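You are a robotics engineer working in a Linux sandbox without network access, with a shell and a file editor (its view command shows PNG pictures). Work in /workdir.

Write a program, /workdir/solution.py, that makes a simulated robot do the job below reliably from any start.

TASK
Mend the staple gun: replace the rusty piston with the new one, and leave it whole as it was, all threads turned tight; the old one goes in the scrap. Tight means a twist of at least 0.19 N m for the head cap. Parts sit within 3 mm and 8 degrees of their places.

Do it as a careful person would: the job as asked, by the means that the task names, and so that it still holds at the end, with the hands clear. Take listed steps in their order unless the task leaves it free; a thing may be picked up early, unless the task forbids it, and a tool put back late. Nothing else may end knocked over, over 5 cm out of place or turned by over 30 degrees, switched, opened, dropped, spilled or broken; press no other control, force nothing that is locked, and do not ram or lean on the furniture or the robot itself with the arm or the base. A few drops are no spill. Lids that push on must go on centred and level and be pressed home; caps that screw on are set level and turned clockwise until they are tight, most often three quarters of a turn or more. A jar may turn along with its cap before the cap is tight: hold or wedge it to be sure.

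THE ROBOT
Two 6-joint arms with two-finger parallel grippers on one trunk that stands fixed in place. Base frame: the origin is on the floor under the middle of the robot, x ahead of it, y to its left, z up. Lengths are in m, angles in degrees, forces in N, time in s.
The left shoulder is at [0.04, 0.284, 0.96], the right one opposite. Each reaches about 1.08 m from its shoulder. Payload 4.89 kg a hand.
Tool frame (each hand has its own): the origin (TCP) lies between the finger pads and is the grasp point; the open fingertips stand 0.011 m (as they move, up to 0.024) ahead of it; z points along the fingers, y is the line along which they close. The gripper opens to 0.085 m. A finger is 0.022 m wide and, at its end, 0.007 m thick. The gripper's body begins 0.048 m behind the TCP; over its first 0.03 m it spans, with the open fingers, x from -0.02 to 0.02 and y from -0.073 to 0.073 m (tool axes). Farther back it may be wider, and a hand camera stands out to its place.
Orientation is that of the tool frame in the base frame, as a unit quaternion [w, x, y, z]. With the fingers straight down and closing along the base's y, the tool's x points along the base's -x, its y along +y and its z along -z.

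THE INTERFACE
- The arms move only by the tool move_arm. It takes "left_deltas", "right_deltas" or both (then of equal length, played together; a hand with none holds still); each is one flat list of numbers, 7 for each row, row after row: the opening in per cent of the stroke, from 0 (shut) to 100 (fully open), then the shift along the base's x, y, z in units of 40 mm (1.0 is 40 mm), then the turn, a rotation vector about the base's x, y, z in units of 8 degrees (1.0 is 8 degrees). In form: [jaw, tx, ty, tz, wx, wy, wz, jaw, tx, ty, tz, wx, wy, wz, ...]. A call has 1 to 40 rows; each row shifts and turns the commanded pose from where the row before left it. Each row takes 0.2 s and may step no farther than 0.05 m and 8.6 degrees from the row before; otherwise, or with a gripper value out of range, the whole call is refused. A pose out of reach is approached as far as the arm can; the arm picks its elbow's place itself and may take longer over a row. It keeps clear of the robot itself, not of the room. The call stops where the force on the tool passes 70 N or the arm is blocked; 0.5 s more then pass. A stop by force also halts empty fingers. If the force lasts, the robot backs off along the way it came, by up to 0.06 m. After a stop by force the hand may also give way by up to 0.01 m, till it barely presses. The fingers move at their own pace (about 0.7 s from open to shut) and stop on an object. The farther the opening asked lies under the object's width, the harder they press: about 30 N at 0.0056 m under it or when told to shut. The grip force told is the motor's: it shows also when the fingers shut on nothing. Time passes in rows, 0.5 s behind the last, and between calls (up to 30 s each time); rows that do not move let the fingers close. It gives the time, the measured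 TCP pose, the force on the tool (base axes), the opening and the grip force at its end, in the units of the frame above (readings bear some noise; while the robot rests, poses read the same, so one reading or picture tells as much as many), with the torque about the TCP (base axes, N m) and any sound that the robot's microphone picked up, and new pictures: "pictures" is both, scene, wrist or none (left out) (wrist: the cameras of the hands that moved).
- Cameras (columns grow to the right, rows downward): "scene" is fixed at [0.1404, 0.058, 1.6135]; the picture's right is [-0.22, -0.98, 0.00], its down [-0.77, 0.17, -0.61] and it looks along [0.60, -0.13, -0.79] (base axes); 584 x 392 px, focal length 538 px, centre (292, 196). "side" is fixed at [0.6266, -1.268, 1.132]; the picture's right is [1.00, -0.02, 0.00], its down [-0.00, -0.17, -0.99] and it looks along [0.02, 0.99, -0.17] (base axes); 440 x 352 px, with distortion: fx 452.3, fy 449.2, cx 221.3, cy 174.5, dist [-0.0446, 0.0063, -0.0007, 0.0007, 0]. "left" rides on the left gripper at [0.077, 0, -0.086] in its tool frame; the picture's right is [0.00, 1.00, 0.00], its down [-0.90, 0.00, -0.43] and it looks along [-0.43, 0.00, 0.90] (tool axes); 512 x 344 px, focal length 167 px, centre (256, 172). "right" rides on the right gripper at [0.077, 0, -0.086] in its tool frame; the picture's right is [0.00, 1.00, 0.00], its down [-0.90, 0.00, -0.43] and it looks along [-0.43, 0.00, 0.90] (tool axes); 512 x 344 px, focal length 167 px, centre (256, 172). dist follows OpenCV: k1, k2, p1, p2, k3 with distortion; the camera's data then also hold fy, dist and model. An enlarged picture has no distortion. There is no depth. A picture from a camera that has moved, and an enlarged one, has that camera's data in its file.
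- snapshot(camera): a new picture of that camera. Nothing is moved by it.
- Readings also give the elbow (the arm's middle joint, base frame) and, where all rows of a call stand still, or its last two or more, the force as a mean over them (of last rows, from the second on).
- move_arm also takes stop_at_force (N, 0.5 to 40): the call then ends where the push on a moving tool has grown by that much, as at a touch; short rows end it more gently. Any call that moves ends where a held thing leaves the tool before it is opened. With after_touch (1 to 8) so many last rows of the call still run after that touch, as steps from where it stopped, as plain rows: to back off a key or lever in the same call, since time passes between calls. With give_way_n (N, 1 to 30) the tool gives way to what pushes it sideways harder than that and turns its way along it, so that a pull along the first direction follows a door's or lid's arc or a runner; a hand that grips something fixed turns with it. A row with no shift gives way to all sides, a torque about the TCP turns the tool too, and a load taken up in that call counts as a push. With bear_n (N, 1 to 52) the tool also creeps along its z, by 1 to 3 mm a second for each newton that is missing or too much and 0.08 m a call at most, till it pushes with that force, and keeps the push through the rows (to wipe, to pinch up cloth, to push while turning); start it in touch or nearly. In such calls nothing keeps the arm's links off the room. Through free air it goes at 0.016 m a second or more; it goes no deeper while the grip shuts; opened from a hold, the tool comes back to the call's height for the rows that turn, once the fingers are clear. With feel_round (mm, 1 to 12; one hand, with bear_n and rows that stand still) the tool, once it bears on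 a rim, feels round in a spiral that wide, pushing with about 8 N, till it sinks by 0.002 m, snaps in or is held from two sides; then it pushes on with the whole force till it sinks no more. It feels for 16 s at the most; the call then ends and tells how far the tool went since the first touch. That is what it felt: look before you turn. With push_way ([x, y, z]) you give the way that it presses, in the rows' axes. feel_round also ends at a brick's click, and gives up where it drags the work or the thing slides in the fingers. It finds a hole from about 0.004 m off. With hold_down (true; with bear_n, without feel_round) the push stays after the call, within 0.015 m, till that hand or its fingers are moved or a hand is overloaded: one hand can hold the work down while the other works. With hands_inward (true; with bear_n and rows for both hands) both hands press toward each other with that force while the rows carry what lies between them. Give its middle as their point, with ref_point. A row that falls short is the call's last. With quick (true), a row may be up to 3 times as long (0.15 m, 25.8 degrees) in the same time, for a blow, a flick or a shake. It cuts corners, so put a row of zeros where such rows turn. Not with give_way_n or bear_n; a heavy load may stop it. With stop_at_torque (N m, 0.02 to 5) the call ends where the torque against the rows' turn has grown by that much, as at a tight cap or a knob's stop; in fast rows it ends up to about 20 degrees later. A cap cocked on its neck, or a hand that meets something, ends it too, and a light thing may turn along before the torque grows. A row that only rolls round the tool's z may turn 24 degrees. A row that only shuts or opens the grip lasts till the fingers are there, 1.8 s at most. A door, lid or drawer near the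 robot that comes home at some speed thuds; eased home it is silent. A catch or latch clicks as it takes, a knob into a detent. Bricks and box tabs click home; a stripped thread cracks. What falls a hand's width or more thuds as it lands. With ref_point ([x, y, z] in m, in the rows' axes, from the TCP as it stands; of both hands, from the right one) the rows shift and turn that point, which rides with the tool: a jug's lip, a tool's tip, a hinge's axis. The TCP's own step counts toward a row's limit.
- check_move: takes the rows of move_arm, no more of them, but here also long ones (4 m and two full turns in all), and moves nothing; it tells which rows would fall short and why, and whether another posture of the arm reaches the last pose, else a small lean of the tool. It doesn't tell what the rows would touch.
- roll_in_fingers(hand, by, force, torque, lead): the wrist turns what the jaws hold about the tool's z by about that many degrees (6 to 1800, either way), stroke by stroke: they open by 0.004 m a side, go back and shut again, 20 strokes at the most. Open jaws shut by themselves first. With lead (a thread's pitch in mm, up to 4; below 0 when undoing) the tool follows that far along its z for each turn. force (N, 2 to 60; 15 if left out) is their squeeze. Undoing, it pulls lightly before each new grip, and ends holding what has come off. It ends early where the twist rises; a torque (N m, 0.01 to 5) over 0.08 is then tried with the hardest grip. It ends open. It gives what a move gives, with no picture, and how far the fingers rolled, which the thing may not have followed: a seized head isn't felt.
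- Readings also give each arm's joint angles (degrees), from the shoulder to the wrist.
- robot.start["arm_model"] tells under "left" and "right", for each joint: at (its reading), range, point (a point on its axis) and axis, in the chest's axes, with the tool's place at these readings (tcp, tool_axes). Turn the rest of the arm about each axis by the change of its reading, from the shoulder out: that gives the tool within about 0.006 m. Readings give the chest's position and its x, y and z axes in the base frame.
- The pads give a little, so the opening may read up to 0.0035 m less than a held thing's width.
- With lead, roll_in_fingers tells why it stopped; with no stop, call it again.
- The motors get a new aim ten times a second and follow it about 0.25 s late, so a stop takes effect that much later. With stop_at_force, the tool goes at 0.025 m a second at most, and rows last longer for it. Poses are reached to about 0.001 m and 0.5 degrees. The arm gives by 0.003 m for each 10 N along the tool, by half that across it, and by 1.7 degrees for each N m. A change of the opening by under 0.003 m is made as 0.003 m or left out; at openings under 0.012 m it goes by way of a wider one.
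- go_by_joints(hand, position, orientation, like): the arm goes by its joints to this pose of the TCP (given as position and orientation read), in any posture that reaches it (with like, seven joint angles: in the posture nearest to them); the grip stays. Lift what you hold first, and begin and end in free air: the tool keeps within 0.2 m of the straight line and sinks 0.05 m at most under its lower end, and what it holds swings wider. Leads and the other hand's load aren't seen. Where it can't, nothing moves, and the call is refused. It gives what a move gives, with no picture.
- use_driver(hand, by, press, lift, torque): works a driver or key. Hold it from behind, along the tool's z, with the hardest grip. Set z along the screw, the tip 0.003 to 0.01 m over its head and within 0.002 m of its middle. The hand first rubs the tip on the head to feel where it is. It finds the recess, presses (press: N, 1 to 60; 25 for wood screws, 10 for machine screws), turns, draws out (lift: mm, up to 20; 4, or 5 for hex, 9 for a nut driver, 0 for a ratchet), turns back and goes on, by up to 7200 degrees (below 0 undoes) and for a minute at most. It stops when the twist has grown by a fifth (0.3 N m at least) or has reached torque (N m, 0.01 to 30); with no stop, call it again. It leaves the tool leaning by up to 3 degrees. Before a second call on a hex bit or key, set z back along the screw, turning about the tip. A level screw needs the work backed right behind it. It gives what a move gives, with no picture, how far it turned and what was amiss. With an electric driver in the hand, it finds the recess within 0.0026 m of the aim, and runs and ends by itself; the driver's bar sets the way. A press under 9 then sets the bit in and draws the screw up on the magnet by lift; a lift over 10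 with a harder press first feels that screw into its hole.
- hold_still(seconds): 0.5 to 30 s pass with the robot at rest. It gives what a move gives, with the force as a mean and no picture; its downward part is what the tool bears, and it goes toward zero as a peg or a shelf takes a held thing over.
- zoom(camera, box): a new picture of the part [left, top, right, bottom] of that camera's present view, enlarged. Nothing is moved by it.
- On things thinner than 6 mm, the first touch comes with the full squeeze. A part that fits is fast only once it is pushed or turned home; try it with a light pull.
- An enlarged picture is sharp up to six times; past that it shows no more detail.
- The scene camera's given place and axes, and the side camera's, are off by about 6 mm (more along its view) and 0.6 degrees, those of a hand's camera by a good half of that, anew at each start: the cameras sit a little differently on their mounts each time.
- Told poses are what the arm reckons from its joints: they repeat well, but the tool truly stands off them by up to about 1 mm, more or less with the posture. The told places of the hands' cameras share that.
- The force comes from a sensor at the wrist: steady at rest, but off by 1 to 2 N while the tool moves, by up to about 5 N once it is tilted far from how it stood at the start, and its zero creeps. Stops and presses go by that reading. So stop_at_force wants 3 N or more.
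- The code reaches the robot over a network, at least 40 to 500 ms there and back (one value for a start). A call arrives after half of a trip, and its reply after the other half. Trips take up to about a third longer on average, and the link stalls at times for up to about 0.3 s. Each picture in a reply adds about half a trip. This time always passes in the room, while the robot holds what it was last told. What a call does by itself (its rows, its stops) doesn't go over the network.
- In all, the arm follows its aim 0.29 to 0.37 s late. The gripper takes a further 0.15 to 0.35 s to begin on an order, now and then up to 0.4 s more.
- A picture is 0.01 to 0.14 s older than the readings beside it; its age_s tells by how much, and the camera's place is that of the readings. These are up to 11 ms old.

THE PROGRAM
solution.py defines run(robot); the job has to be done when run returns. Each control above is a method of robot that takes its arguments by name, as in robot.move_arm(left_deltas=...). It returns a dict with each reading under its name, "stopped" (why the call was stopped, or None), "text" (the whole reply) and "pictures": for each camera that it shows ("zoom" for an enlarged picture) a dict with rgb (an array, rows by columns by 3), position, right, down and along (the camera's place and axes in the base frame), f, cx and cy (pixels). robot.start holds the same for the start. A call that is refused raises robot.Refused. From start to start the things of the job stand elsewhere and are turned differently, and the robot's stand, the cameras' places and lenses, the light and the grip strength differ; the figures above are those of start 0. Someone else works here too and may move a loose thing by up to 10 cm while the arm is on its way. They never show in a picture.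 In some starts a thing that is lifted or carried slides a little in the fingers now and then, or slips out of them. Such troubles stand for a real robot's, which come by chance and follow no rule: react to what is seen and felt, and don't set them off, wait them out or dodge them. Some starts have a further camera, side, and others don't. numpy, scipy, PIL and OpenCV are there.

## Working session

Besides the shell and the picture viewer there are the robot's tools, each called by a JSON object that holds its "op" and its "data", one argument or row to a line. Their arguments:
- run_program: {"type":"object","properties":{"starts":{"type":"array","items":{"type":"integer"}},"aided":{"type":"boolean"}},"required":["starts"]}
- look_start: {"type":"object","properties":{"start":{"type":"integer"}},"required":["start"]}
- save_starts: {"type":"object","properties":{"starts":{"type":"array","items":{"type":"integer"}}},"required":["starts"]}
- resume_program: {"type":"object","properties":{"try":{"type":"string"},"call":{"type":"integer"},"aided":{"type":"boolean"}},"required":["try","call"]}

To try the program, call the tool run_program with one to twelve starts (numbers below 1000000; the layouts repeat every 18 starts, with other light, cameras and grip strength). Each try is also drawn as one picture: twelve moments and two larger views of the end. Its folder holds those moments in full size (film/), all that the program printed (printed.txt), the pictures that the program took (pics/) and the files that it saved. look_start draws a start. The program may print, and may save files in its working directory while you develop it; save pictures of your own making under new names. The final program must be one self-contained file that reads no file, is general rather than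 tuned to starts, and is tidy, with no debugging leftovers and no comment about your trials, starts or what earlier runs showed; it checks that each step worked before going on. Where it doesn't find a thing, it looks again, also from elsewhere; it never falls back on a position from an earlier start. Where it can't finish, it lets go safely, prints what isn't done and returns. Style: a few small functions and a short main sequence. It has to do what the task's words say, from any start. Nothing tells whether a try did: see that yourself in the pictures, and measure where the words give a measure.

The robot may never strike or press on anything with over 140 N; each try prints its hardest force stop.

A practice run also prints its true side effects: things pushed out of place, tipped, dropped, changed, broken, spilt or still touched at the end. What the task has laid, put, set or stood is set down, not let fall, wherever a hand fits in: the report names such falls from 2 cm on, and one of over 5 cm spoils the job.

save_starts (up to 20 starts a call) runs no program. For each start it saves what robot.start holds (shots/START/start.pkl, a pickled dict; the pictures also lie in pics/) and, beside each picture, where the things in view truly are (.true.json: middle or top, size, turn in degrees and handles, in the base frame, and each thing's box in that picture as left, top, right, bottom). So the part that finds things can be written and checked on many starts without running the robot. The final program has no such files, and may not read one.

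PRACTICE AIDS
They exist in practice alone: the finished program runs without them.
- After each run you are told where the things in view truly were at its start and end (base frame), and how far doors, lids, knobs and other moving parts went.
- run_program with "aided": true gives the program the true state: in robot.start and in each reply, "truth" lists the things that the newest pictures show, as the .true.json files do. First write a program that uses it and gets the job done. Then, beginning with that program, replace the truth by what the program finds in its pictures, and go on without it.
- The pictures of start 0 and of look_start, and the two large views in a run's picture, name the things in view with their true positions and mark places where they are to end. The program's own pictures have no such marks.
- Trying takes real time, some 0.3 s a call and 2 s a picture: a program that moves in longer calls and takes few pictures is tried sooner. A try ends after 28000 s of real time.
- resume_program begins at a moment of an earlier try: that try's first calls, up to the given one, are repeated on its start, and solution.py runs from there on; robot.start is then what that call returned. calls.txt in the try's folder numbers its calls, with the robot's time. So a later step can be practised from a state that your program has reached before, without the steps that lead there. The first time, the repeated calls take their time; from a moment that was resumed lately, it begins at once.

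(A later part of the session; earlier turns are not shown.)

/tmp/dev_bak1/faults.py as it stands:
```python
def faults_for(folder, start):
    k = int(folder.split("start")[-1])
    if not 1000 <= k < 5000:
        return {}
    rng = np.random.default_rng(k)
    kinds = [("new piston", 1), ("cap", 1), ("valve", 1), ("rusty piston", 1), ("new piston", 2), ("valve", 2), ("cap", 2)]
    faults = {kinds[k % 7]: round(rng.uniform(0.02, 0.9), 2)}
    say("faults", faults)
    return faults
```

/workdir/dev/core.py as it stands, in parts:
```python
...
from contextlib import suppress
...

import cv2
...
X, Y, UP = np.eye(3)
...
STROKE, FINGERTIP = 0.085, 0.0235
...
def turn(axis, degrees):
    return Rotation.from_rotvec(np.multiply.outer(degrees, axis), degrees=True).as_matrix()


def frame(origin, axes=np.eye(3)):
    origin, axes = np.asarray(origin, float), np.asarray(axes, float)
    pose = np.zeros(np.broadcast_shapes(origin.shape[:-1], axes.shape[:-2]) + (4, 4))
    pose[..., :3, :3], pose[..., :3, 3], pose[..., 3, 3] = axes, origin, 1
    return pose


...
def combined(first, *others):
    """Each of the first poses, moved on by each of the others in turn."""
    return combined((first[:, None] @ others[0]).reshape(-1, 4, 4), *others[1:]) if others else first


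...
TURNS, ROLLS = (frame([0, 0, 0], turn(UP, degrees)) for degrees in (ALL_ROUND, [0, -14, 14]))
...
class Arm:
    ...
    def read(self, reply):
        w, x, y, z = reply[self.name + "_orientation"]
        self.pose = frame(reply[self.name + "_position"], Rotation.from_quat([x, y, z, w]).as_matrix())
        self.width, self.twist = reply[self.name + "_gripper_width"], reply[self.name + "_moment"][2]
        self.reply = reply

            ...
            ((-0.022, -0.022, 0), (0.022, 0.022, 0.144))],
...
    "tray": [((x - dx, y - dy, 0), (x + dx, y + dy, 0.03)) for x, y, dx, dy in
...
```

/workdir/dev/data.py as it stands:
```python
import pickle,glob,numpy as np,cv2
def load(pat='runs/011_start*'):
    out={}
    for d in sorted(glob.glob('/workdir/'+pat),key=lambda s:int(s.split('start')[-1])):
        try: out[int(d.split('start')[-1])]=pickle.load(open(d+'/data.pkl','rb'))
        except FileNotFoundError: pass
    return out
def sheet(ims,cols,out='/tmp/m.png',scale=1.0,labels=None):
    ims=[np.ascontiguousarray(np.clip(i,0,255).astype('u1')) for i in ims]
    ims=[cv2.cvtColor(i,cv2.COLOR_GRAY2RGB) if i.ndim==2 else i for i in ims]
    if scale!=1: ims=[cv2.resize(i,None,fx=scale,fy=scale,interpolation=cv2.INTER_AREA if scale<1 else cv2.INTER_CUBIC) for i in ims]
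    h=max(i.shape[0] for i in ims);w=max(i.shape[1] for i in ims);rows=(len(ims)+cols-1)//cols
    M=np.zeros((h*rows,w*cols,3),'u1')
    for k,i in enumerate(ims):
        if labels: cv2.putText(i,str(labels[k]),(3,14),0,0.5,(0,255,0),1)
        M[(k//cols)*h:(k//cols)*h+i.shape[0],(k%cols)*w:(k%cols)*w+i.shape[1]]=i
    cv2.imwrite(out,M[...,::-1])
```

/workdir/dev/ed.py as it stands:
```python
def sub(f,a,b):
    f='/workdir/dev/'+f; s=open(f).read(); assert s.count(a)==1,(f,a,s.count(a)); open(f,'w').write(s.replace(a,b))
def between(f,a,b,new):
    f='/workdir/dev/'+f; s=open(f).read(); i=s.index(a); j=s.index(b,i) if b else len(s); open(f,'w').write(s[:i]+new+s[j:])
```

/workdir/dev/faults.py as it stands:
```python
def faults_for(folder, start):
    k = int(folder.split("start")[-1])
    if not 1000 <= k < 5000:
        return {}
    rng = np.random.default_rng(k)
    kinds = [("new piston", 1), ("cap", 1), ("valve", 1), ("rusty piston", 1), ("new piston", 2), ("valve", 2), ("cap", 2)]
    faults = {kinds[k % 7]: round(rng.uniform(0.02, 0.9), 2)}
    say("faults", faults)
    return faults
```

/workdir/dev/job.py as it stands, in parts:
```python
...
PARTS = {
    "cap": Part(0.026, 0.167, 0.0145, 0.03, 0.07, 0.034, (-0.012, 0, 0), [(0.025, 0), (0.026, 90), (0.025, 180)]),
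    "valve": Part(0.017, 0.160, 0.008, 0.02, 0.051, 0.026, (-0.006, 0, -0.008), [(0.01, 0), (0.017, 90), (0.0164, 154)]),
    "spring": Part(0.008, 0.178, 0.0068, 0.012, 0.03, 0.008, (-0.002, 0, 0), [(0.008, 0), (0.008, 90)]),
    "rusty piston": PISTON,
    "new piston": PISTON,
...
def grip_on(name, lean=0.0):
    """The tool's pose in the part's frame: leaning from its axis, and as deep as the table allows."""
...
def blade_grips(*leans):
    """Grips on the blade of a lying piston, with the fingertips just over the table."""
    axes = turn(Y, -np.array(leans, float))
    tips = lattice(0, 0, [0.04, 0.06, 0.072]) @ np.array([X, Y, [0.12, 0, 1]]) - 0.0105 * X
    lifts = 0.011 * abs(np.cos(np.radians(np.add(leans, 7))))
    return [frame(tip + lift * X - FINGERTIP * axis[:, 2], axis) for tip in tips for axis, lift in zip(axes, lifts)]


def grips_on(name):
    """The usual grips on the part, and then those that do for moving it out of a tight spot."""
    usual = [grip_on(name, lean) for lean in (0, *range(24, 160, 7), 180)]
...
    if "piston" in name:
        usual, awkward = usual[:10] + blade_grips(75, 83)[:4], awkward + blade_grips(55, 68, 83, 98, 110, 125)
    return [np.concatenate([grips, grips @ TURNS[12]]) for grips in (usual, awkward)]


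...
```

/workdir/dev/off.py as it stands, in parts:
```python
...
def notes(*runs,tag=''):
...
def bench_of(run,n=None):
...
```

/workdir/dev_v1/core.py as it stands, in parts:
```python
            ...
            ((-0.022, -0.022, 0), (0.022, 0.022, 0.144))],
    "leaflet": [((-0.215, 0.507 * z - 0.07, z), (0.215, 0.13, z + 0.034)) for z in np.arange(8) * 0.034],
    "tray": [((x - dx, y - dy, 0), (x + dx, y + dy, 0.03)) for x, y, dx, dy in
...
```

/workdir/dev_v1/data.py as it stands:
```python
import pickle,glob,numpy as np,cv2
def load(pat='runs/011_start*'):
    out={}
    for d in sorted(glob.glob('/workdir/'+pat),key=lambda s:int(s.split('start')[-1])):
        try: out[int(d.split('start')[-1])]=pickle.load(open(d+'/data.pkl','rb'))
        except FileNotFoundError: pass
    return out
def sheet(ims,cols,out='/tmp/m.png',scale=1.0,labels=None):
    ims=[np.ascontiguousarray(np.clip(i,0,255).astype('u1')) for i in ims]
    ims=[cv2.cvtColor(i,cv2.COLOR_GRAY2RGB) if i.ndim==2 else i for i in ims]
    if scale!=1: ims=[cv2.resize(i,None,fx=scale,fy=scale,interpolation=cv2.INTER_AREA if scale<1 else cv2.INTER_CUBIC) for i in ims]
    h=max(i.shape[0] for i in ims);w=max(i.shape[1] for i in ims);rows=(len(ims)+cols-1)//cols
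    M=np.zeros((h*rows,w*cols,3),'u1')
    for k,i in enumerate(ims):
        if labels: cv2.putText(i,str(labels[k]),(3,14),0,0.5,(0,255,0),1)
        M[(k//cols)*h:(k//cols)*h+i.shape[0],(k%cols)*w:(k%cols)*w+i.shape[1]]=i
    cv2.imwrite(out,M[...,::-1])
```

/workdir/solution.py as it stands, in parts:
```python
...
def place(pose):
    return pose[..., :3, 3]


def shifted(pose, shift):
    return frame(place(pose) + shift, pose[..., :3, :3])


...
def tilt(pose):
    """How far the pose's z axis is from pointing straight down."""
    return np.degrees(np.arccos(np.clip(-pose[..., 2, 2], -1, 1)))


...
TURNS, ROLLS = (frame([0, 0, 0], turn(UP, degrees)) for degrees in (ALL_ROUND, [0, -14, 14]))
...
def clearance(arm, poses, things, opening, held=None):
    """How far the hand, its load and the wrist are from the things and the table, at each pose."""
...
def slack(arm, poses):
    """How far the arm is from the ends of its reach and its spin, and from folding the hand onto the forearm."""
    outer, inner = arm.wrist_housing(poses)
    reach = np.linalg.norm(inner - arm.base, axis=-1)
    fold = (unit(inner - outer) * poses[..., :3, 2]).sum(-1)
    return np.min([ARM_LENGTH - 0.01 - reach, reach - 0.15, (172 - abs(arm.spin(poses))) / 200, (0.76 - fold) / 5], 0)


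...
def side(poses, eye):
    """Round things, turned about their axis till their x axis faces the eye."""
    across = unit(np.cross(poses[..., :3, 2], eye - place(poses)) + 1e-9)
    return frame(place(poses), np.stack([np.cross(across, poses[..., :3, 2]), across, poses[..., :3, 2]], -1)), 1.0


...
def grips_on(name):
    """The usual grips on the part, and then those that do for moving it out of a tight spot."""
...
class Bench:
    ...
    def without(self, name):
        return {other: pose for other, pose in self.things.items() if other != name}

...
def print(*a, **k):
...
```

```bash
cd /workdir && python3 - <<'E'
exec(open('/workdir/dev/ed.py').read())
sub('job.py','''    by_ends = frame(PARTS[name].pinch, np.stack([Y, -UP, -X], 1)) @ frame(-FINGERTIP * UP)
    awkward = list(TURNS[[0, 2, -2]] @ by_ends)
    if "piston" in name:
        usual, awkward = usual[:10] + blade_grips(75, 83)[:4], awkward + blade_grips(55, 68, 83, 98, 110, 125)
''','''    by_ends = frame(PARTS[name].pinch, np.stack([Y, -UP, -X], 1) @ turn(X, [0, -14, 14])) @ frame(-FINGERTIP * UP)
    awkward = [grip_on(name, 12), *combined(TURNS[[0, 2, -2]], by_ends[:1 if "piston" in name else 3])]
    if "piston" in name:
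        usual, awkward = usual[:10] + blade_grips(75, 83)[:4], awkward + blade_grips(55, 68, 83, 98, 110, 125)
''')
sub('core.py','''"leaflet": [((-0.215, 0.507 * z - 0.07, z), (0.215, 0.13, z + 0.034)) for z in np.arange(8) * 0.034],''','''"leaflet": [((-0.215, 0.507 * z - 0.069, 0), (0.215, 0.13, top))
                for z, top in pairwise([0, 0.008, 0.02, 0.04, 0.06, 0.08, 0.1, 0.125, 0.15, 0.19, 0.23, 0.272])],''')
sub('core.py','from itertools import chain\n','from itertools import chain, pairwise\n')
E
python3 --version; ./mk; time python3 /tmp/t.py
```

```text
Python 3.13.15
0.0033 28; 0.0033 8; 0.0033 0; 0.0033 27; 0.0033 42; 
036_start1013 0 None
036_start1015 4 0.012313700310496814
   left table [0.4631 0.3261 0.7544] 83 False
036_start1016 2 0.013942954758724741
   right table [0.5816 0.216  0.7543] 83 False
[(('cap', 0, 1), 18), (('cap', 1, 1), 17), (('cap', 1, 2), 1), (('new piston', 0, 0), 1), (('new piston', 0, 1), 136), (('new piston', 0, 2), 7), (('spring', 0, 1), 18), (('spring', 1, 0), 2), (('spring', 1, 1), 14), (('spring', 1, 2), 2), (('valve', 0, 1), 18), (('valve', 1, 1), 50), (('valve', 1, 2), 4)]
(5, 'spring', 1, [-0.15, 0.07], [-0.8, 0.6], -0.05)
(7, 'new piston', 0, [0.03, -0.07], [1.0, 0.1], -0.37)
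(9, 'spring', 1, [0.1, -0.07], [-0.5, 0.9], -0.23)
real	1m0.087s
user	0m59.034s
sys	0m0.827s
```

```bash
cd /workdir && cat > /tmp/t3.py <<'E'
exec(open('/workdir/dev/off.py').read())
run,name,k='036_start1013','valve',160
b=bench_of(run,k); b.things.update([x for x in notes(run,tag='trouble') if x['n']<=k][-1]['things'])
pose=b.things[name]; poses=side(pose, place(pose) + UP)[0] @ ROLLS; out=[]
for i,g in enumerate(grips_on(name)[1]):
    for T in poses@g:
        f=lambda th:min(clearance(b.arm,shifted(T,h*UP)[None],th,0.051)[0] for h in (0,.03,.06,.1))
        c={k:round(float(f({k:v})),4) for k,v in b.without(name).items() if k in('gun','leaflet','holder','stand')}
        out.append((sum(min(x,0.004) for x in c.values()),i,round(float(tilt(T))),round(float(slack(b.arm,T)),3),c))
for o in sorted(out,key=lambda o:-o[0])[:4]: print(o[1:])
E
python3 /tmp/t3.py; grep -c "development wrapper" solution.py
```

```text
(6, 33, 0.136, {'stand': 0.0491, 'gun': 0.0034, 'leaflet': 0.003, 'holder': 0.0059})
(16, 33, 0.037, {'stand': 0.0676, 'gun': 0.0034, 'leaflet': 0.003, 'holder': 0.0059})
(6, 21, 0.121, {'stand': 0.0756, 'gun': 0.006, 'leaflet': 0.0011, 'holder': 0.0138})
(16, 21, 0.039, {'stand': 0.0756, 'gun': 0.006, 'leaflet': 0.0011, 'holder': 0.0138})
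1
```

```bash
cd /workdir && ls && wc -l dev/*.py solution.py && cat mk
```

```text
dev
dev_v1
mk
mont.py
pics
runs
shots
solution.py
start0
    64 dev/collect.py
   321 dev/core.py
    96 dev/core0.py
    17 dev/data.py
   144 dev/dbg.py
    33 dev/e.py
     4 dev/ed.py
     9 dev/faults.py
  1432 dev/final.py
   827 dev/job.py
    41 dev/lib0.py
    39 dev/off.py
    62 dev/shapes.py
   222 dev/vis.py
    48 dev/vis0.py
   174 dev/vis1.py
  1576 solution.py
  5109 total
#!/bin/sh
cd /workdir; cat dev/core.py dev/vis.py dev/shapes.py dev/job.py > dev/final.py
if [ "$1" = final ]; then cp dev/final.py solution.py; else cat dev/final.py dev/dbg.py > solution.py; fi
python3 -m pyflakes dev/final.py 2>/dev/null; python3 -c "import ast;ast.parse(open('solution.py').read())"
```

```bash
cd /workdir && cat dev/core.py
```

```text
"""Mend the staple gun: swap its rusty piston for the new one and close it again.

The arm nearer to the gun calibrates its hand camera on the head cap and measures everything
with it. Things are found by fitting small point models to colour and edge maps. Lengths are in
metres and angles in degrees; a pose is a 4 x 4 matrix in the base frame.
"""
from collections import namedtuple
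from contextlib import suppress
from itertools import chain, pairwise

import cv2
import numpy as np
from numpy.linalg import inv
from scipy import ndimage, optimize
from scipy.spatial.transform import Rotation

X, Y, UP = np.eye(3)
TABLE, BATCH = 0.74, 2048
STROKE, FINGERTIP = 0.085, 0.0235
ARM_LENGTH, WRIST_OFFSET, WRIST_LINK, TOOL = 0.817, 0.134, 0.100, 0.242
CAMERA_AXES = np.array([[0, 1, 0], [-0.903, 0, -0.43], [-0.43, 0, 0.903]]).T


class Trouble(Exception):
    """A step did not work."""


class OutOfReach(Trouble):
    """The arm cannot get to a pose."""


# ---------------------------------------------------------------- geometry

def unit(v):
    return v / np.linalg.norm(v, axis=-1, keepdims=True)


def heading(degrees):
    a = np.radians(degrees)
    return np.stack([np.cos(a), np.sin(a), np.zeros_like(a)], -1)


def turn(axis, degrees):
    return Rotation.from_rotvec(np.multiply.outer(degrees, axis), degrees=True).as_matrix()


def frame(origin, axes=np.eye(3)):
    origin, axes = np.asarray(origin, float), np.asarray(axes, float)
    pose = np.zeros(np.broadcast_shapes(origin.shape[:-1], axes.shape[:-2]) + (4, 4))
    pose[..., :3, :3], pose[..., :3, 3], pose[..., 3, 3] = axes, origin, 1
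    return pose


def place(pose):
    return pose[..., :3, 3]


def shifted(pose, shift):
    return frame(place(pose) + shift, pose[..., :3, :3])


def swivelled(pose, degrees):
    """The pose turned about the vertical through its own origin."""
    return frame(place(pose), turn(UP, degrees) @ pose[..., :3, :3])


def tilt(pose):
    """How far the pose's z axis is from pointing straight down."""
    return np.degrees(np.arccos(np.clip(-pose[..., 2, 2], -1, 1)))


def apart(a, b):
    return np.linalg.norm(place(a) - place(b), axis=-1)


def carry(poses, points):
    return points @ np.swapaxes(poses[..., :3, :3], -1, -2) + place(poses)[..., None, :]


def combined(first, *others):
    """Each of the first poses, moved on by each of the others in turn."""
    return combined((first[:, None] @ others[0]).reshape(-1, 4, 4), *others[1:]) if others else first


def batches(poses):
    return [poses[first:first + BATCH] for first in range(0, len(poses), BATCH)]


def lattice(*ticks):
    return np.stack(np.meshgrid(*ticks, indexing="ij"), -1).reshape(-1, len(ticks)).astype(float)


def ticks(half, step):
    return np.arange(-round(half / step), round(half / step) + 1) * step if half else [0.0]


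def square(half, step):
    return lattice(ticks(half, step), ticks(half, step), 0)


def circle(radius, z, count=12):
    return radius * heading(np.arange(count) * 360 / count) + z * UP


DOWNWARD = turn(X, 180)
ALL_ROUND = np.arange(0, 360, 15)
TURNS, ROLLS = (frame([0, 0, 0], turn(UP, degrees)) for degrees in (ALL_ROUND, [0, -14, 14]))


# ---------------------------------------------------------------- an arm

# What a hand holds: the grip is the tool's pose in the part's frame, the width that of the jaws.
Held = namedtuple("Held", "name grip width")


class Arm:
    """One arm. A pose's spin is the angle of the last joint, which cannot pass 175 degrees."""

    def __init__(self, robot, name):
        self.robot, self.name = robot, name
        self.side = 1 if name == "right" else -1
        self.base = np.add(robot.start["chest position"], robot.start["arm_model"][name]["point"][0])
        self.read(robot.start)
        self.aim, self.jaw, self.held = self.pose, STROKE, None
        self.mount, self.tint = np.zeros(6), USUAL_TINT

    def read(self, reply):
        w, x, y, z = reply[self.name + "_orientation"]
        self.pose = frame(reply[self.name + "_position"], Rotation.from_quat([x, y, z, w]).as_matrix())
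        self.width, self.twist = reply[self.name + "_gripper_width"], reply[self.name + "_moment"][2]
        self.reply = reply

    def wrist(self, point, along):
        """The wrist's centre, the normal of the arm's plane and the direction of the wrist's link."""
        centre = point - TOOL * along - self.base
        radius = np.maximum(np.hypot(centre[..., 0], centre[..., 1]), WRIST_OFFSET)
        swing = np.arctan2(centre[..., 1], centre[..., 0]) - self.side * np.arcsin(WRIST_OFFSET / radius)
        across = heading(np.degrees(swing) + 90)
        return centre + self.base, across, unit(np.cross(along, across))

    def wrist_housing(self, poses):
        """The ends of the housing that joins the wrist's link to the forearm."""
        centre, across, link = self.wrist(place(poses), poses[..., :3, 2])
        outer = centre - WRIST_LINK * link
        return outer, outer - self.side * WRIST_OFFSET * across

    def pose_at(self, point, spin=0.0, along=-UP):
        point, along = np.broadcast_arrays(np.asarray(point, float), along)
        link = self.wrist(point, along)[2]
        a = np.radians(spin)[..., None]
        x = -link * np.cos(a) - np.cross(along, link) * np.sin(a)
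        return frame(point, np.stack([x, np.cross(along, x), np.broadcast_to(along, x.shape)], -1))

    def spin(self, pose):
        link = self.wrist(place(pose), pose[..., :3, 2])[2]
        return np.degrees(np.arctan2((link * pose[..., :3, 1]).sum(-1), -(link * pose[..., :3, 0]).sum(-1)))

    def line(self, start, end, step=0.04, roll=20.0):
        """Poses on a straight way, with the spin kept inside its range."""
        spins = self.spin(start), self.spin(end)
        lean = np.degrees(np.arccos(np.clip(start[:3, 2] @ end[:3, 2], -1, 1)))
        angle = roll if lean < 0.01 and apart(start, end) < 0.002 else min(roll, 8.0)
        count = 1 + int(max(apart(start, end) / step, (lean + abs(spins[1] - spins[0])) / angle))
        while True:
            weights = np.linspace([1, 0], [0, 1], count + 1)
            poses = self.pose_at(weights @ [place(start), place(end)], weights @ spins,
                                 unit(weights @ [start[:3, 2], end[:3, 2]]))
            if np.linalg.norm(turns_between(poses), axis=1).max() <= angle:
                return poses[1:]
            count += 1

    def follow(self, poses, **options):
        """Go through the poses; False if the call was stopped on the way."""
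        for first in range(0, len(poses), 40):
            path = np.concatenate([[self.aim], poses[first:first + 40]])
            rows = np.c_[np.full(len(path) - 1, 100 * self.jaw / STROKE), np.diff(place(path), axis=0) / 0.04,
                         turns_between(path) / 8]
            self.read(self.robot.move_arm(**{self.name + "_deltas": rows.ravel().tolist()}, **options))
            self.aim = self.pose if self.reply["stopped"] else path[-1]
            if self.held and self.width < max(0.6 * self.held.width, self.held.width - 0.005):
                name, self.held = self.held.name, None
                raise Trouble(f"the {name} slipped out of the fingers")
            if self.reply["stopped"]:
                return False
        return True

    def glide(self, *poses):
        """Go through free air, and trim off what the arm's aim has drifted."""
        corners = [self.aim, *poses]
        if not self.follow(np.concatenate([self.line(a, b) for a, b in zip(corners, poses)])):
            raise Trouble(f"the {self.name} arm was stopped: {self.reply['stopped']}")
        if apart(self.aim, self.pose) > 0.002:
            self.aim = self.pose
            self.follow(self.line(self.aim, poses[-1]))
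        if apart(self.pose, poses[-1]) > 0.005:
            self.aim = self.pose
            raise OutOfReach(f"the {self.name} arm fell short")
        self.aim = shifted(self.aim, 0.4 * (place(self.pose) - place(self.aim)))

    def touches(self, pose, step=0.0015, force=4.0):
        """Feel the way to the pose; True if something was met first."""
        way = unit(place(pose) - place(self.aim))
        if self.follow(self.line(self.aim, pose, step), stop_at_force=force):
            return False
        self.aim = shifted(pose, way * (way @ (place(self.pose) - place(pose))))
        return True

    def set_jaw(self, opening):
        if opening != self.jaw:
            self.jaw = opening
            self.follow(np.array([self.aim] * 2))

    def camera(self, pose):
        return pose @ frame([0.077, 0, -0.086], CAMERA_AXES) @ mounting(self.mount)

    def look(self, point, half):
        """An enlarged picture from the hand camera, of what lies within half of the point."""
        local = carry(inv(self.camera(self.pose)), point[None])[0]
        box = HALF_PICTURE * np.clip(FOCAL * half / abs(local[2]) / HALF_PICTURE[1], 1 / 6, 1)
        middle = np.clip(HALF_PICTURE + FOCAL * local[:2] / local[2], box, 2 * HALF_PICTURE - box)
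        reply = self.robot.zoom(camera=self.name, box=np.r_[middle - box, middle + box].tolist())
        return View(reply["pictures"]["zoom"], self.mount, self.tint)


def turns_between(poses):
    axes = poses[:, :3, :3]
    return Rotation.from_matrix(axes[1:] @ axes[:-1].transpose(0, 2, 1)).as_rotvec(degrees=True)


# ---------------------------------------------------------------- keeping clear

# Boxes, as lowest and highest corner, round each thing in its own frame.
SOLIDS = {
    "stand": [((-0.2, -0.62, -0.3), (0.165, 0.62, 0))],
    "gun": [((-0.04, -0.044, 0), (0.187, 0.044, 0.005)), ((-0.028, -0.028, 0), (0.215, 0.028, 0.135)),
            ((-0.022, -0.022, 0), (0.022, 0.022, 0.144))],
    "leaflet": [((-0.215, 0.507 * z - 0.069, 0), (0.215, 0.13, top))
                for z, top in pairwise([0, 0.008, 0.02, 0.04, 0.06, 0.08, 0.1, 0.125, 0.15, 0.19, 0.23, 0.272])],
    "tray": [((x - dx, y - dy, 0), (x + dx, y + dy, 0.03)) for x, y, dx, dy in
             ((-0.074, 0, 0.004, 0.06), (0.074, 0, 0.004, 0.06), (0, -0.059, 0.075, 0.004), (0, 0.059, 0.075, 0.004))],
    "holder": [((-0.029, -0.029, 0), (0.029, 0.029, 0.078))],
    "cap": [((-0.026, -0.026, -0.025), (0.026, 0.026, 0.025))],
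    "valve": [((-0.017, -0.017, -0.026), (0.017, 0.017, 0.01))],
    "spring": [((-0.008, -0.008, -0.008), (0.008, 0.008, 0.008))],
    "new piston": [((-0.014, -0.014, -0.02), (0.014, 0.014, 0.004)), ((-0.004, -0.004, 0), (0.004, 0.004, 0.078))],
}
SOLIDS["rusty piston"] = SOLIDS["new piston"]
LEAST_ROOM = 0.003
HAND = np.array([[0, 0, -0.068, 0.02], [0, 0, -0.11, 0.04], [0, 0, -0.15, 0.042], [0, 0, -0.19, 0.045],
                 [0, 0, -TOOL, 0.06], [0.081, 0, -0.1, 0.025], [0.05, 0, -0.11, 0.025], [-0.044, 0, -0.1, 0.025]])


def hand_balls(opening):
    """Rows of x, y, z and radius that cover the hand in its own frame."""
    tip = np.interp(opening, [0.03, 0.051, STROKE], [FINGERTIP, 0.021, 0.011])
    behind = np.array([0, 0.012, 0.024, 0.035, 0.045, 0.058, 0.07, 0.085, 0.1])
    outer = np.interp(behind, [0, 0.015, 0.035, 0.045, 0.085], [*np.add(opening / 2, [0.007, 0.013, 0.016, 0.03]), 0.07])
    fingers = np.c_[np.interp(behind, [0.035, 0.08], [0.011, 0.02]), outer, tip - behind, 0 * behind]
    return np.concatenate([HAND, *(fingers * signs for signs in lattice([-1, 0, 1], [-1, 1], 1, 1))])


def load_balls(held):
    points = [lattice(*np.linspace(low, high, 3).T) for low, high in SOLIDS[held.name]]
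    points = carry(inv(held.grip), np.concatenate(points))
    return np.c_[points, np.full(len(points), 0.001)]


def gaps(points, things):
    """Distances of the points from the nearest of the things."""
    least = np.full(points.shape[:-1], np.inf)
    for name, pose in things.items():
        local = (points - place(pose)) @ pose[:3, :3]
        for low, high in SOLIDS[name]:
            beyond = local - np.clip(local, low, high)
            least = np.minimum(least, np.einsum("...i,...i", beyond, beyond))
    return np.sqrt(least)


def clearance(arm, poses, things, opening, held=None):
    """How far the hand, its load and the wrist are from the things and the table, at each pose."""
    if len(poses) > BATCH:
        return np.concatenate([clearance(arm, batch, things, opening, held) for batch in batches(poses)])
    balls = np.r_[hand_balls(opening), load_balls(held)] if held else hand_balls(opening)
    points = np.concatenate([carry(poses, balls[:, :3]), np.linspace(*arm.wrist_housing(poses), 3, axis=-2)], -2)
    radii = np.r_[balls[:, 3], [0.06] * 3]
    over_table = np.where((radii > 0) | (points[..., 2] < TABLE), points[..., 2] - TABLE, np.inf)
    return (np.minimum(gaps(points, things), over_table) - radii).min(-1)


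def slack(arm, poses):
    """How far the arm is from the ends of its reach and its spin, and from folding the hand onto the forearm."""
    outer, inner = arm.wrist_housing(poses)
    reach = np.linalg.norm(inner - arm.base, axis=-1)
    fold = (unit(inner - outer) * poses[..., :3, 2]).sum(-1)
    return np.min([ARM_LENGTH - 0.01 - reach, reach - 0.15, (172 - abs(arm.spin(poses))) / 200, (0.76 - fold) / 5], 0)


def room(arm, poses, things, opening, held=None):
    return np.minimum(clearance(arm, poses, things, opening, held), slack(arm, poses))


def headroom(arm, poses, things, opening):
    """The room at each pose and on the way straight down to it."""
    return np.min([room(arm, shifted(poses, height * UP), things, opening) for height in (0, 0.03, 0.06, 0.1)], 0)


def travel(arm, goal, things):
    """Rise, cross as low as is clear, if need be by way of a point nearer the shoulder, and come straight down."""
    def clear(poses):
        return slack(arm, poses).min() > least and clearance(arm, poses, things, arm.jaw, arm.held).min() > margin

    least = min(0.0, slack(arm, arm.aim), slack(arm, goal)) - 0.001
    outward = unit(((place(arm.aim) + place(goal)) / 2 - arm.base) * [1, 1, 0])
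    hub = arm.pose_at(arm.base + 0.5 * outward + 0.2 * UP, (arm.spin(arm.aim) + arm.spin(goal)) / 2)
    rises = lattice(*[np.r_[0:0.12:0.015, 0.12:0.42:0.03]] * 2)
    for margin, detour in ((0.01, []), (0.01, [hub]), (LEAST_ROOM, []), (LEAST_ROOM, [hub])):
        for lift, drop in rises[np.argsort(rises.sum(1), kind="stable")]:
            corners = np.array([shifted(arm.aim, lift * UP), *detour, shifted(goal, drop * UP)])
            if clear(corners) and all(clear(arm.line(a, b, 0.015, 8.0)) for a, b in zip(corners, corners[1:])):
                return arm.glide(*corners, goal)
    raise OutOfReach(f"there is no clear way for the {arm.name} arm")
```

```bash
cd /workdir && sed -n 1,420p dev/job.py
```

```text
# ---------------------------------------------------------------- the parts

# seat: height over the table in the whole gun; reach: how far along the part the fingertips may go;
# entry: from how far over its seat it is felt in; pinch: where the fingertips go to hold it by its
# end faces; rests: heights and tilts in which it lies still.
Part = namedtuple("Part", "radius seat reach entry opening squeeze pinch rests")
PISTON = Part(0.014, 0.144, -0.0075, 0.085, 0.03, 0.0, (0.0078, 0, 0), [(0.0139, 83)])
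PARTS = {
    "cap": Part(0.026, 0.167, 0.0145, 0.03, 0.07, 0.034, (-0.012, 0, 0), [(0.025, 0), (0.026, 90), (0.025, 180)]),
    "valve": Part(0.017, 0.160, 0.008, 0.02, 0.051, 0.026, (-0.006, 0, -0.008), [(0.01, 0), (0.017, 90), (0.0164, 154)]),
    "spring": Part(0.008, 0.178, 0.0068, 0.012, 0.03, 0.008, (-0.002, 0, 0), [(0.008, 0), (0.008, 90)]),
    "rusty piston": PISTON,
    "new piston": PISTON,
}
Looks = namedtuple("Looks", "upright lying held from_afar size")
LOOKS = {
    "cap": Looks(CAP, CAP, CAP, glimpse("grey", 0.018), 0.035),
    "valve": Looks(VALVE, VALVE, VALVE, glimpse("red", 0.01), 0.025),
    "spring": Looks(SPRING, SPRING, SPRING_HELD, glimpse("metal", 0.003), 0.02),
    "rusty piston": Looks(RUSTY_UPRIGHT, RUSTY_LYING, RUSTY_HELD, glimpse("rust", 0.006), 0.08),
    "new piston": Looks(NEW_UPRIGHT, NEW_LYING, NEW_HELD, glimpse("blue", 0.006), 0.08),
}
FIXTURES = {"leaflet": (LEAFLET, 0.02), "tray": (TRAY, 0.01), "holder": (HOLDER, 0.005)}
LEAST_SCORE, PITCH, CAP_UNSCREWED, SLOT_PLAY = 0.5, 0.0015, 0.0045, 13


def resting(height, degrees):
    """A part that lies so high and so tilted, with its x axis on top."""
    return frame(height * UP, turn(Y, 180 - degrees) @ turn(UP, 180))


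def shape_of(name, pose):
    return LOOKS[name].upright if tilt(pose) < 45 else LOOKS[name].lying


def grip_on(name, lean=0.0):
    """The tool's pose in the part's frame: leaning from its axis, and as deep as the table allows."""
    part, axes = PARTS[name], turn(Y, -lean)
    sine, cosine = axes[2, 0], axes[2, 2]
    across = max(-0.008 * sine, 0.011 * abs(cosine) + 0.001 - part.radius) if lean % 180 else 0.0
    along = (part.reach - 0.011 * sine) * np.sign(cosine)
    return frame([across, 0, along] - FINGERTIP * axes[:, 2], axes)


def blade_grips(*leans):
    """Grips on the blade of a lying piston, with the fingertips just over the table."""
    axes = turn(Y, -np.array(leans, float))
    tips = lattice(0, 0, [0.04, 0.06, 0.072]) @ np.array([X, Y, [0.12, 0, 1]]) - 0.0105 * X
    lifts = 0.011 * abs(np.cos(np.radians(np.add(leans, 7))))
    return [frame(tip + lift * X - FINGERTIP * axis[:, 2], axis) for tip in tips for axis, lift in zip(axes, lifts)]


def grips_on(name):
    """The usual grips on the part, and then those that do for moving it out of a tight spot."""
    usual = [grip_on(name, lean) for lean in (0, *range(24, 160, 7), 180)]
    by_ends = frame(PARTS[name].pinch, np.stack([Y, -UP, -X], 1) @ turn(X, [0, -14, 14])) @ frame(-FINGERTIP * UP)
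    awkward = [grip_on(name, 12), *combined(TURNS[[0, 2, -2]], by_ends[:1 if "piston" in name else 3])]
    if "piston" in name:
        usual, awkward = usual[:10] + blade_grips(75, 83)[:4], awkward + blade_grips(55, 68, 83, 98, 110, 125)
    return [np.concatenate([grips, grips @ TURNS[12]]) for grips in (usual, awkward)]


# ---------------------------------------------------------------- the bench

class Bench:
    """The arms, and what is known of the things on the table."""

    def __init__(self, robot):
        self.robot, self.arms = robot, [Arm(robot, "left"), Arm(robot, "right")]
        self.things = {"stand": frame(robot.start["chest position"])}
        self.centre = self.first_views = self.views = None
        self.scrapped = self.closed = False

    @property
    def arm(self):
        """The arm that does the measuring and fitting."""
        return self.arms[0]

    def pose(self, name):
        if name not in self.things:
            raise Trouble(f"the {name} is not to be seen")
        return self.things[name]

    def without(self, name):
        return {other: pose for other, pose in self.things.items() if other != name}

    def seat(self, name):
        """Where the part sits in the whole gun."""
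        return swivelled(self.things["gun"] @ frame(PARTS[name].seat * UP, DOWNWARD), 90)

    def holder_seat(self):
        return self.pose("holder") @ frame(0.082 * UP, DOWNWARD)

    def is_at(self, name, pose, tolerance=0.004):
        return name in self.things and apart(self.things[name], pose) < tolerance

    def in_gun(self, name):
        return "gun" in self.things and self.is_at(name, self.seat(name), 0.05)

    def tray_margin(self, pistons):
        """How far a piston that lies in each of the poses is inside the tray's walls."""
        ends = carry(inv(self.pose("tray")) @ pistons, lattice(0, 0, [-0.02, 0, 0.078]))
        return ([0.07, 0.055] - abs(ends[..., :2]) - [[0.007], [0.014], [0.004]]).min((-2, -1))

    def in_tray(self, name):
        return bool({name, "tray"} <= set(self.things) and self.tray_margin(self.things[name]) > -0.007)

    def floor(self, point):
        """The point under this one on the table, the tray's floor or the gun's plate."""
        for name, middle, half, height in (("tray", 0, [0.072, 0.057], 0.004), ("gun", 0.0735, [0.1135, 0.044], 0.008)):
            if name in self.things and (abs(towards(self.things[name], point) - middle * X)[:2] < half).all():
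                return np.r_[point[:2], place(self.things["gun"])[2] + height]
        return np.r_[point[:2], place(self.things["gun"])[2]]


def best_of(arm, poses, rooms, costs=0.0):
    """The merit and the index of the pose with enough room and the least cost."""
    costs = costs + 2e-5 * abs(arm.spin(poses) - arm.spin(arm.aim))
    merits = np.where(rooms < LEAST_ROOM, -np.inf, np.minimum(rooms, 0.03) - costs)
    return merits.max(), merits.argmax()


def park(bench, arm):
    home = arm.pose_at(arm.base + [0.32, -0.14 * arm.side, 0.24])
    if apart(arm.pose, home) > 0.01:
        travel(arm, home, bench.things)


def make_way_for(bench, arm):
    park(bench, bench.arms[arm is bench.arm])


# ---------------------------------------------------------------- getting ready

def table_tint(views, centre, half):
    """The table's colour in these views: it is the reddest of the large, bright things round the centre."""
    colours = np.concatenate([view.sample(view.log, centre + square(half, 0.01)) for view in views])
    colours = colours[colours[:, 1] >= np.percentile(colours[:, 1], 80) - 0.8]
    tints = colours[:, :2] - colours[:, 1:]
    return np.median(tints[np.argsort(tints[:, 0])][int(0.7 * len(tints)):int(0.9 * len(tints))], 0)


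def find_gun(bench):
    """Find the gun roughly, and give the work to the nearer arm, unless its camera is dazzled."""
    middle, cameras = np.array([0.65, -0.1, TABLE]), ("scene", "left", "right")
    for lookout in (None, [0.4, 0.2, 0.28], [0.3, 0.0, 0.28]):
        for arm in bench.arms if lookout else ():
            arm.glide(arm.pose_at(arm.base + np.multiply(lookout, [1, arm.side, 1])))
        views = [View(bench.robot.snapshot(camera=name)["pictures"][name]) for name in cameras]
        for view in views:
            view.adjust(np.zeros(6), table_tint([view], middle, 0.35))
        gun, score = candidates(views, GUN, frame(middle), 0.7, 0.008, ALL_ROUND)[0]
        if score > LEAST_SCORE:
            bench.things["gun"], bench.centre = gun, place(gun)
            dazzled = {name: (view.log.min(2) > 5.55).mean() > 0.2 for name, view in zip(cameras, views)}
            bench.arms.sort(key=lambda arm: np.linalg.norm(arm.base - place(gun)) + 0.2 * dazzled[arm.name])
            return
    raise Trouble("the staple gun is not to be seen")


def overview(bench, centre):
    """Wide and enlarged pictures of the table round the centre, from three places high above it."""
    arm, wide, near = bench.arm, [], []
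    make_way_for(bench, arm)
    outward = unit((centre - arm.base) * [1, 1, 0])
    middle = arm.base + np.clip((centre - arm.base) @ outward - 0.05, 0.35, 0.7) * outward
    for sideways in (-0.14, 0.0, 0.14):
        travel(arm, arm.pose_at(np.r_[middle[:2], TABLE + 0.43] + sideways * np.cross(UP, outward)), bench.things)
        wide.append(arm.look(centre, 1.0))
        near.append(arm.look(centre, 0.24))
    return wide, near


def height_by_touch(bench, point):
    """The height of a top face near the point, felt with the shut fingers."""
    arm = bench.arm
    above = frame(point + (FINGERTIP + 0.02) * UP, arm.aim[:3, :3])
    travel(arm, above, bench.things)
    arm.set_jaw(0.0)
    arm.glide(shifted(above, -0.01 * UP))
    met = arm.touches(shifted(above, -0.027 * UP), step=0.0006)
    height = place(arm.pose)[2] - FINGERTIP
    arm.glide(above)
    arm.set_jaw(STROKE)
    if not met:
        raise Trouble("the fingers did not meet the head cap")
    return height


def calibrate(bench):
    """Find the camera's true mounting and the gun's axis from views of the cap and a touch on it."""
    arm, cap, cameras, seen = bench.arm, bench.seat("cap"), [], []
    across = np.cross(UP, unit((place(cap) - arm.base) * [1, 1, 0]))
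    for sideways, height, spin in ((0.05, 0.115, 0), (-0.05, 0.115, 0), (0, 0.07, 0), (0, 0.07, -120), (0, 0.07, 120)):
        arm.glide(arm.pose_at(place(cap) + sideways * across + height * UP, spin))
        view = arm.look(place(cap) + 0.025 * UP, 0.04)
        found, score = refine([view], CAP[1:3], cap, [0.016, 0.016, 0.008, 0, 0, 0], [0.001, 0.001, 0.004, 0, 0, 0])
        if score > LEAST_SCORE:
            cameras.append(view.told)
            seen.append(inv(view.camera) @ shifted(found, 0.025 * UP))
    if len(seen) < 4:
        raise Trouble("the head cap is not to be seen")
    centre = place(np.array(cameras) @ seen).mean(0)
    top = height_by_touch(bench, np.r_[centre[:2], place(cap)[2] + 0.025])

    def misses(x):
        errors = place(np.array(cameras) @ mounting(x[:6]) @ seen) - np.r_[x[6:], top]
        return np.r_[errors.ravel() / 0.00015, x[:3] / 0.004, x[3:6] / 0.007]

    fit = optimize.least_squares(misses, np.r_[np.zeros(6), centre[:2]], x_scale=0.001).x
    arm.mount = fit[:6]
    bench.things["gun"] = frame(np.r_[fit[6:], top - 0.025 - PARTS["cap"].seat], bench.things["gun"][:3, :3])


def get_ready(bench):
    """Learn the table's colour, the camera's mounting and the gun's pose; gives the first pictures."""
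    find_gun(bench)
    arm, things = bench.arm, bench.things
    wide, near = overview(bench, bench.centre)
    arm.tint = table_tint(wide, bench.centre, 0.2)
    for view in wide:
        view.adjust(arm.mount, arm.tint)
    things["gun"], score = candidates(wide, GUN, things["gun"], 0.05, 0.005, ALL_ROUND)[0]
    if score < LEAST_SCORE:
        raise Trouble("the staple gun is not where it was expected")
    calibrate(bench)
    for view in wide + near:
        view.adjust(arm.mount, arm.tint)
    things["gun"] = refine(wide, GUN, things["gun"], [0, 0, 0, 0, 0, 6], [0, 0, 0, 0, 0, 1])[0]
    things.update({name: bench.seat(name) for name in ("cap", "valve", "rusty piston")})
    bench.first_views = wide
    return wide, near


# ---------------------------------------------------------------- finding things

def close_ups(bench, point, half):
    """Two pictures of the point, from either side and as near and steep as can be; none if it is out of reach."""
    arm, stands = bench.arm, lattice([0, 20, 40], np.arange(0.16, 0.37, 0.04))
    poses = combined(frame(point) @ TURNS, frame([0, 0, 0], turn(Y, 180 - stands[:, 0])) @ frame(-stands[:, 1:] * UP))
    pairs = np.array([poses @ frame([-0.077, sideways, 0]) for sideways in (-0.06, 0.06)])
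    rooms = room(arm, pairs, bench.things, arm.jaw, arm.held).min(0) - 0.01
    merit, index = best_of(arm, pairs[0], rooms, np.tile(stands @ [0.001, 0.1], len(TURNS)))
    views = []
    for pose in pairs[:, index] if merit > -np.inf else ():
        with suppress(OutOfReach):
            travel(arm, pose, bench.things)
            views.append(arm.look(point, half))
    return views


def fits_on_floor(bench, name, views, point):
    """The best fit of the part near the point, for each way that it can rest."""
    for height, degrees in PARTS[name].rests:
        guess = shifted(resting(height, degrees), bench.floor(point))
        shape, half = shape_of(name, guess), max(0.025, 0.7 * LOOKS[name].size)
        headings, swing = (np.arange(0, 360, 5), 4) if degrees % 180 else ([0.0], 0)
        pose = candidates(views[:1] if "piston" in name else views, shape, guess, half, 0.0016, headings, 1)[0][0]
        level = frame(bench.floor(place(pose)) + height * UP, pose[:3, :3])
        yield refine(views, shape, level, [0.003, 0.003, 0, 0, 0, swing], [0.001, 0.001, 0, 0, 0, 2])
        if "piston" in name:
            yield fit_propped(views, shape, pose)


def fit_propped(views, shape, pose):
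    """The fit of a piston with an end on something: on the same line of sight, but higher and tipped."""
    ray = unit(place(views[0].camera) - place(pose))
    across = unit(np.cross(ray, pose[:3, 2]))
    pose = shifted(pose, 0.009 * ray)
    pivot = frame(place(pose), np.stack([np.cross(across, ray), across, ray], 1))
    pose, score = refine(views, shape, pose, [0.0015, 0.0015, 0.015, 0, 32, 10], [0.0015, 0.0015, 0.003, 0, 4, 2], pivot)
    return pose, score - 0.1


def fits_on_seat(name, views, seat):
    """The best fits of the part at a seat, the less trusted the odder: home, raised, and cocked as after a fall."""
    shape, rise = LOOKS[name].upright, 0.3 * PARTS[name].entry
    home, score = refine(views, shape, seat, [0.014, 0.014, 0, 0, 0, 0], [0.001] * 6)
    yield home, score - 0.08
    raised, score = refine(views, shape, shifted(seat, rise * UP), [0.014, 0.014, rise + 0.008, 0, 0, 0], [0.0013] * 6)
    yield raised, score - 0.14
    top = shifted(frame(place(raised)), -SOLIDS[name][0][0][2] * UP)
    cocked, score = refine(views, shape, raised, [0.002, 0.002, 0.003, 24, 24, 0], [0.001, 0.001, 0.0015, 6, 6, 0], top)
    yield cocked, score - 0.22


def find_near(bench, name, guess):
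    """Look for the part at a seat or on the floor near the guess; True if it is there."""
    views = close_ups(bench, place(guess), 0.035 + LOOKS[name].size)
    if not views:
        return False
    if place(guess)[2] > TABLE + (0.024 if name == "spring" else 0.06):
        fits = fits_on_seat(name, views, guess)
    else:
        fits = fits_on_floor(bench, name, views, place(guess))
    pose, score = max(fits, key=lambda fit: fit[1])
    if score > LEAST_SCORE:
        bench.things[name] = pose
    return score > LEAST_SCORE


def distinct(poses, distance):
    return [pose for i, pose in enumerate(poses) if all(apart(pose, other) > distance for other in poses[:i])]


def usual_places(bench, name, last):
    """Where the part is if it was left alone or has fallen straight back."""
    if name in FIXTURES:
        return []
    poses = [last[name]] if name in last else []
    if name == "spring":
        if "valve" in bench.things and tilt(bench.things["valve"]) < 10:
            poses.append(shifted(bench.things["valve"], 0.018 * UP))
    elif name != "new piston" or not bench.in_gun("rusty piston"):
        poses.append(bench.seat(name))
    if name == "new piston" and "holder" in last:
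        poses.append(bench.holder_seat())
    return distinct(poses, 0.01)


def suspects(bench, name, wide, near):
    """Places where the pictures show something like the part, the likeliest first."""
    level, found = shifted(resting(*PARTS[name].rests[0]), place(bench.things["gun"])), []
    for views in (wide, *zip(wide)):
        found += candidates(views, LOOKS[name].from_afar, level, 0.6, 0.003, count=3)
    for view in near if "piston" in name else ():
        found += candidates([view], LOOKS[name].lying, level, 0.5, 0.002, np.arange(0, 360, 6), 1)
    others = bench.without("gun")
    found = [pose for pose, score in sorted(found, key=lambda pair: -pair[1]) if score > 0.25]
    yield from distinct([pose for pose in found if gaps(place(pose), others) > 0], 0.015)[:5]


def open_to_view(bench, name):
    """Whether the part is still needed, and neither in a hand nor covered by another in the gun."""
    if any(arm.held and arm.held.name == name for arm in bench.arms) or name == "rusty piston" and bench.scrapped:
        return False
    if name == "spring":
        return not (bench.in_gun("cap") and bench.in_gun("valve") or bench.arm.held and bench.arm.held.name == "valve")
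    return not (bench.in_gun(name) and any(bench.in_gun(cover) for cover in ("cap", "valve") if cover != name != "cap"))


def find(bench, name, wide, near, guesses):
    """Find a thing in the pictures, a part also at the guesses; True if it was found or need not be."""
    if name in FIXTURES:
        shape, step = FIXTURES[name]
        around, half, least = (name, 0.14, 0.3) if name in bench.things else ("gun", 0.6, 0.4)
        pose, score = candidates(wide, shape, bench.things[around], half, step, ALL_ROUND)[0]
        if score > least:
            bench.things[name] = pose
        return score > least
    if not open_to_view(bench, name):
        return True
    bench.things.pop(name, None)
    return any(find_near(bench, name, guess) for guess in chain(guesses, suspects(bench, name, wide, near)))


def take_stock(bench, pictures=None):
    """Find all things anew, the outer parts first; where one is missing, look again from elsewhere."""
    last, missing = dict(bench.things), [*FIXTURES, *PARTS]
    for along in (0.0, -0.25, 0.3):
        wide, near = pictures or overview(bench, bench.centre + along * bench.things["gun"][:3, 0])
        if not along:
            bench.views = wide
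            for view, earlier in zip(wide, bench.first_views):
                view.earlier = earlier
        while missing and find(bench, missing[0], wide, near, usual_places(bench, missing[0], last)):
            del missing[0]
        pictures = None
        if not missing:
            break
    else:
        raise Trouble(f"the {missing[0]} is not to be seen")
    if "valve" in bench.things and bench.is_at("spring", shifted(bench.things["valve"], 0.018 * UP), 0.006):
        del bench.things["spring"]
    bench.scrapped |= bench.in_tray("rusty piston")


def confirm(arm, name, shape, pose, half, span=0.008):
    """The thing's pose as seen from where the hand stands, which must be near the given one."""
    swing = 6 if 45 < tilt(pose) < 170 else 0
    middle = place(pose) + 0.078 * UP if name == "holder" else place(pose)
    pose, score = refine([arm.look(middle, half)], shape, pose, [span, span, 0, 0, 0, swing], [span / 8] * 5 + [1.5])
    if score < 0.9 * LEAST_SCORE:
        raise Trouble(f"the {name} is not where it was expected")
    return pose


def confirm_part(arm, name, pose, span=0.008):
    half = 0.052 if "piston" in name and tilt(pose) > 45 else 0.032
    return confirm(arm, name, shape_of(name, pose), pose, half + span, span)


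def check_grip(arm):
    """Measure how the held part has slid and swung in the fingers, and how a blade is turned."""
    name, pose = arm.held.name, arm.pose @ inv(arm.held.grip)
    along, across = pose[:3, 2], unit(np.cross(arm.pose[:3, 1], pose[:3, 2]))
    pivot = frame(place(pose) + (PARTS[name].reach - 0.006) * along, np.stack([across, np.cross(along, across), along], 1))
    if "piston" in name:
        pose, score = fit_held_piston(arm, LOOKS[name].held, pose, pivot)
    else:
        views = [arm.look(place(pose), 0.045)]
        pose, score = refine(views, LOOKS[name].held, pose, [0, 0.001, 0.01, 0, 12, 0], [0, 0.0005, 0.001, 0, 3, 0], pivot)
    if score < LEAST_SCORE:
        raise Trouble(f"the {name} is not to be seen in the fingers")
    arm.held = arm.held._replace(grip=inv(pose) @ arm.pose)


def fit_held_piston(arm, shape, guess, pivot):
    """The piston's pose and score. Its blade's turn is kept only in a grip from above, which shows it well."""
    from_above = arm.held.grip[2, 2] > 0.95
    views = [arm.look(place(guess) + 0.025 * guess[:3, 2], 0.04 if from_above else 0.065)]
    fits = [refine(views, shape, rolled, [0, 0.001, 0.008, 2.5, 16, 0], [0, 0.0005, 0.001, 0.5, 1, 0], pivot)
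            for rolled in guess @ TURNS[:1 if from_above else 12:3]]
    pose = max(fits, key=lambda fit: fit[1])[0]
    pose, score = refine(views, shape, pose, [0.0005, 0.0005, 0.002, 2.5, 2.5, 90], [0.0005, 0.0005, 0.002, 0.5, 0.5, 10], pose)
    if from_above:
        return refine(views, TIP, pose, [0, 0, 0.003, 0, 0, 16], [0, 0, 0.0003, 0, 0, 2], pose)[0], score
    return side(pose, place(pose) + guess[:3, 0])[0], score
```

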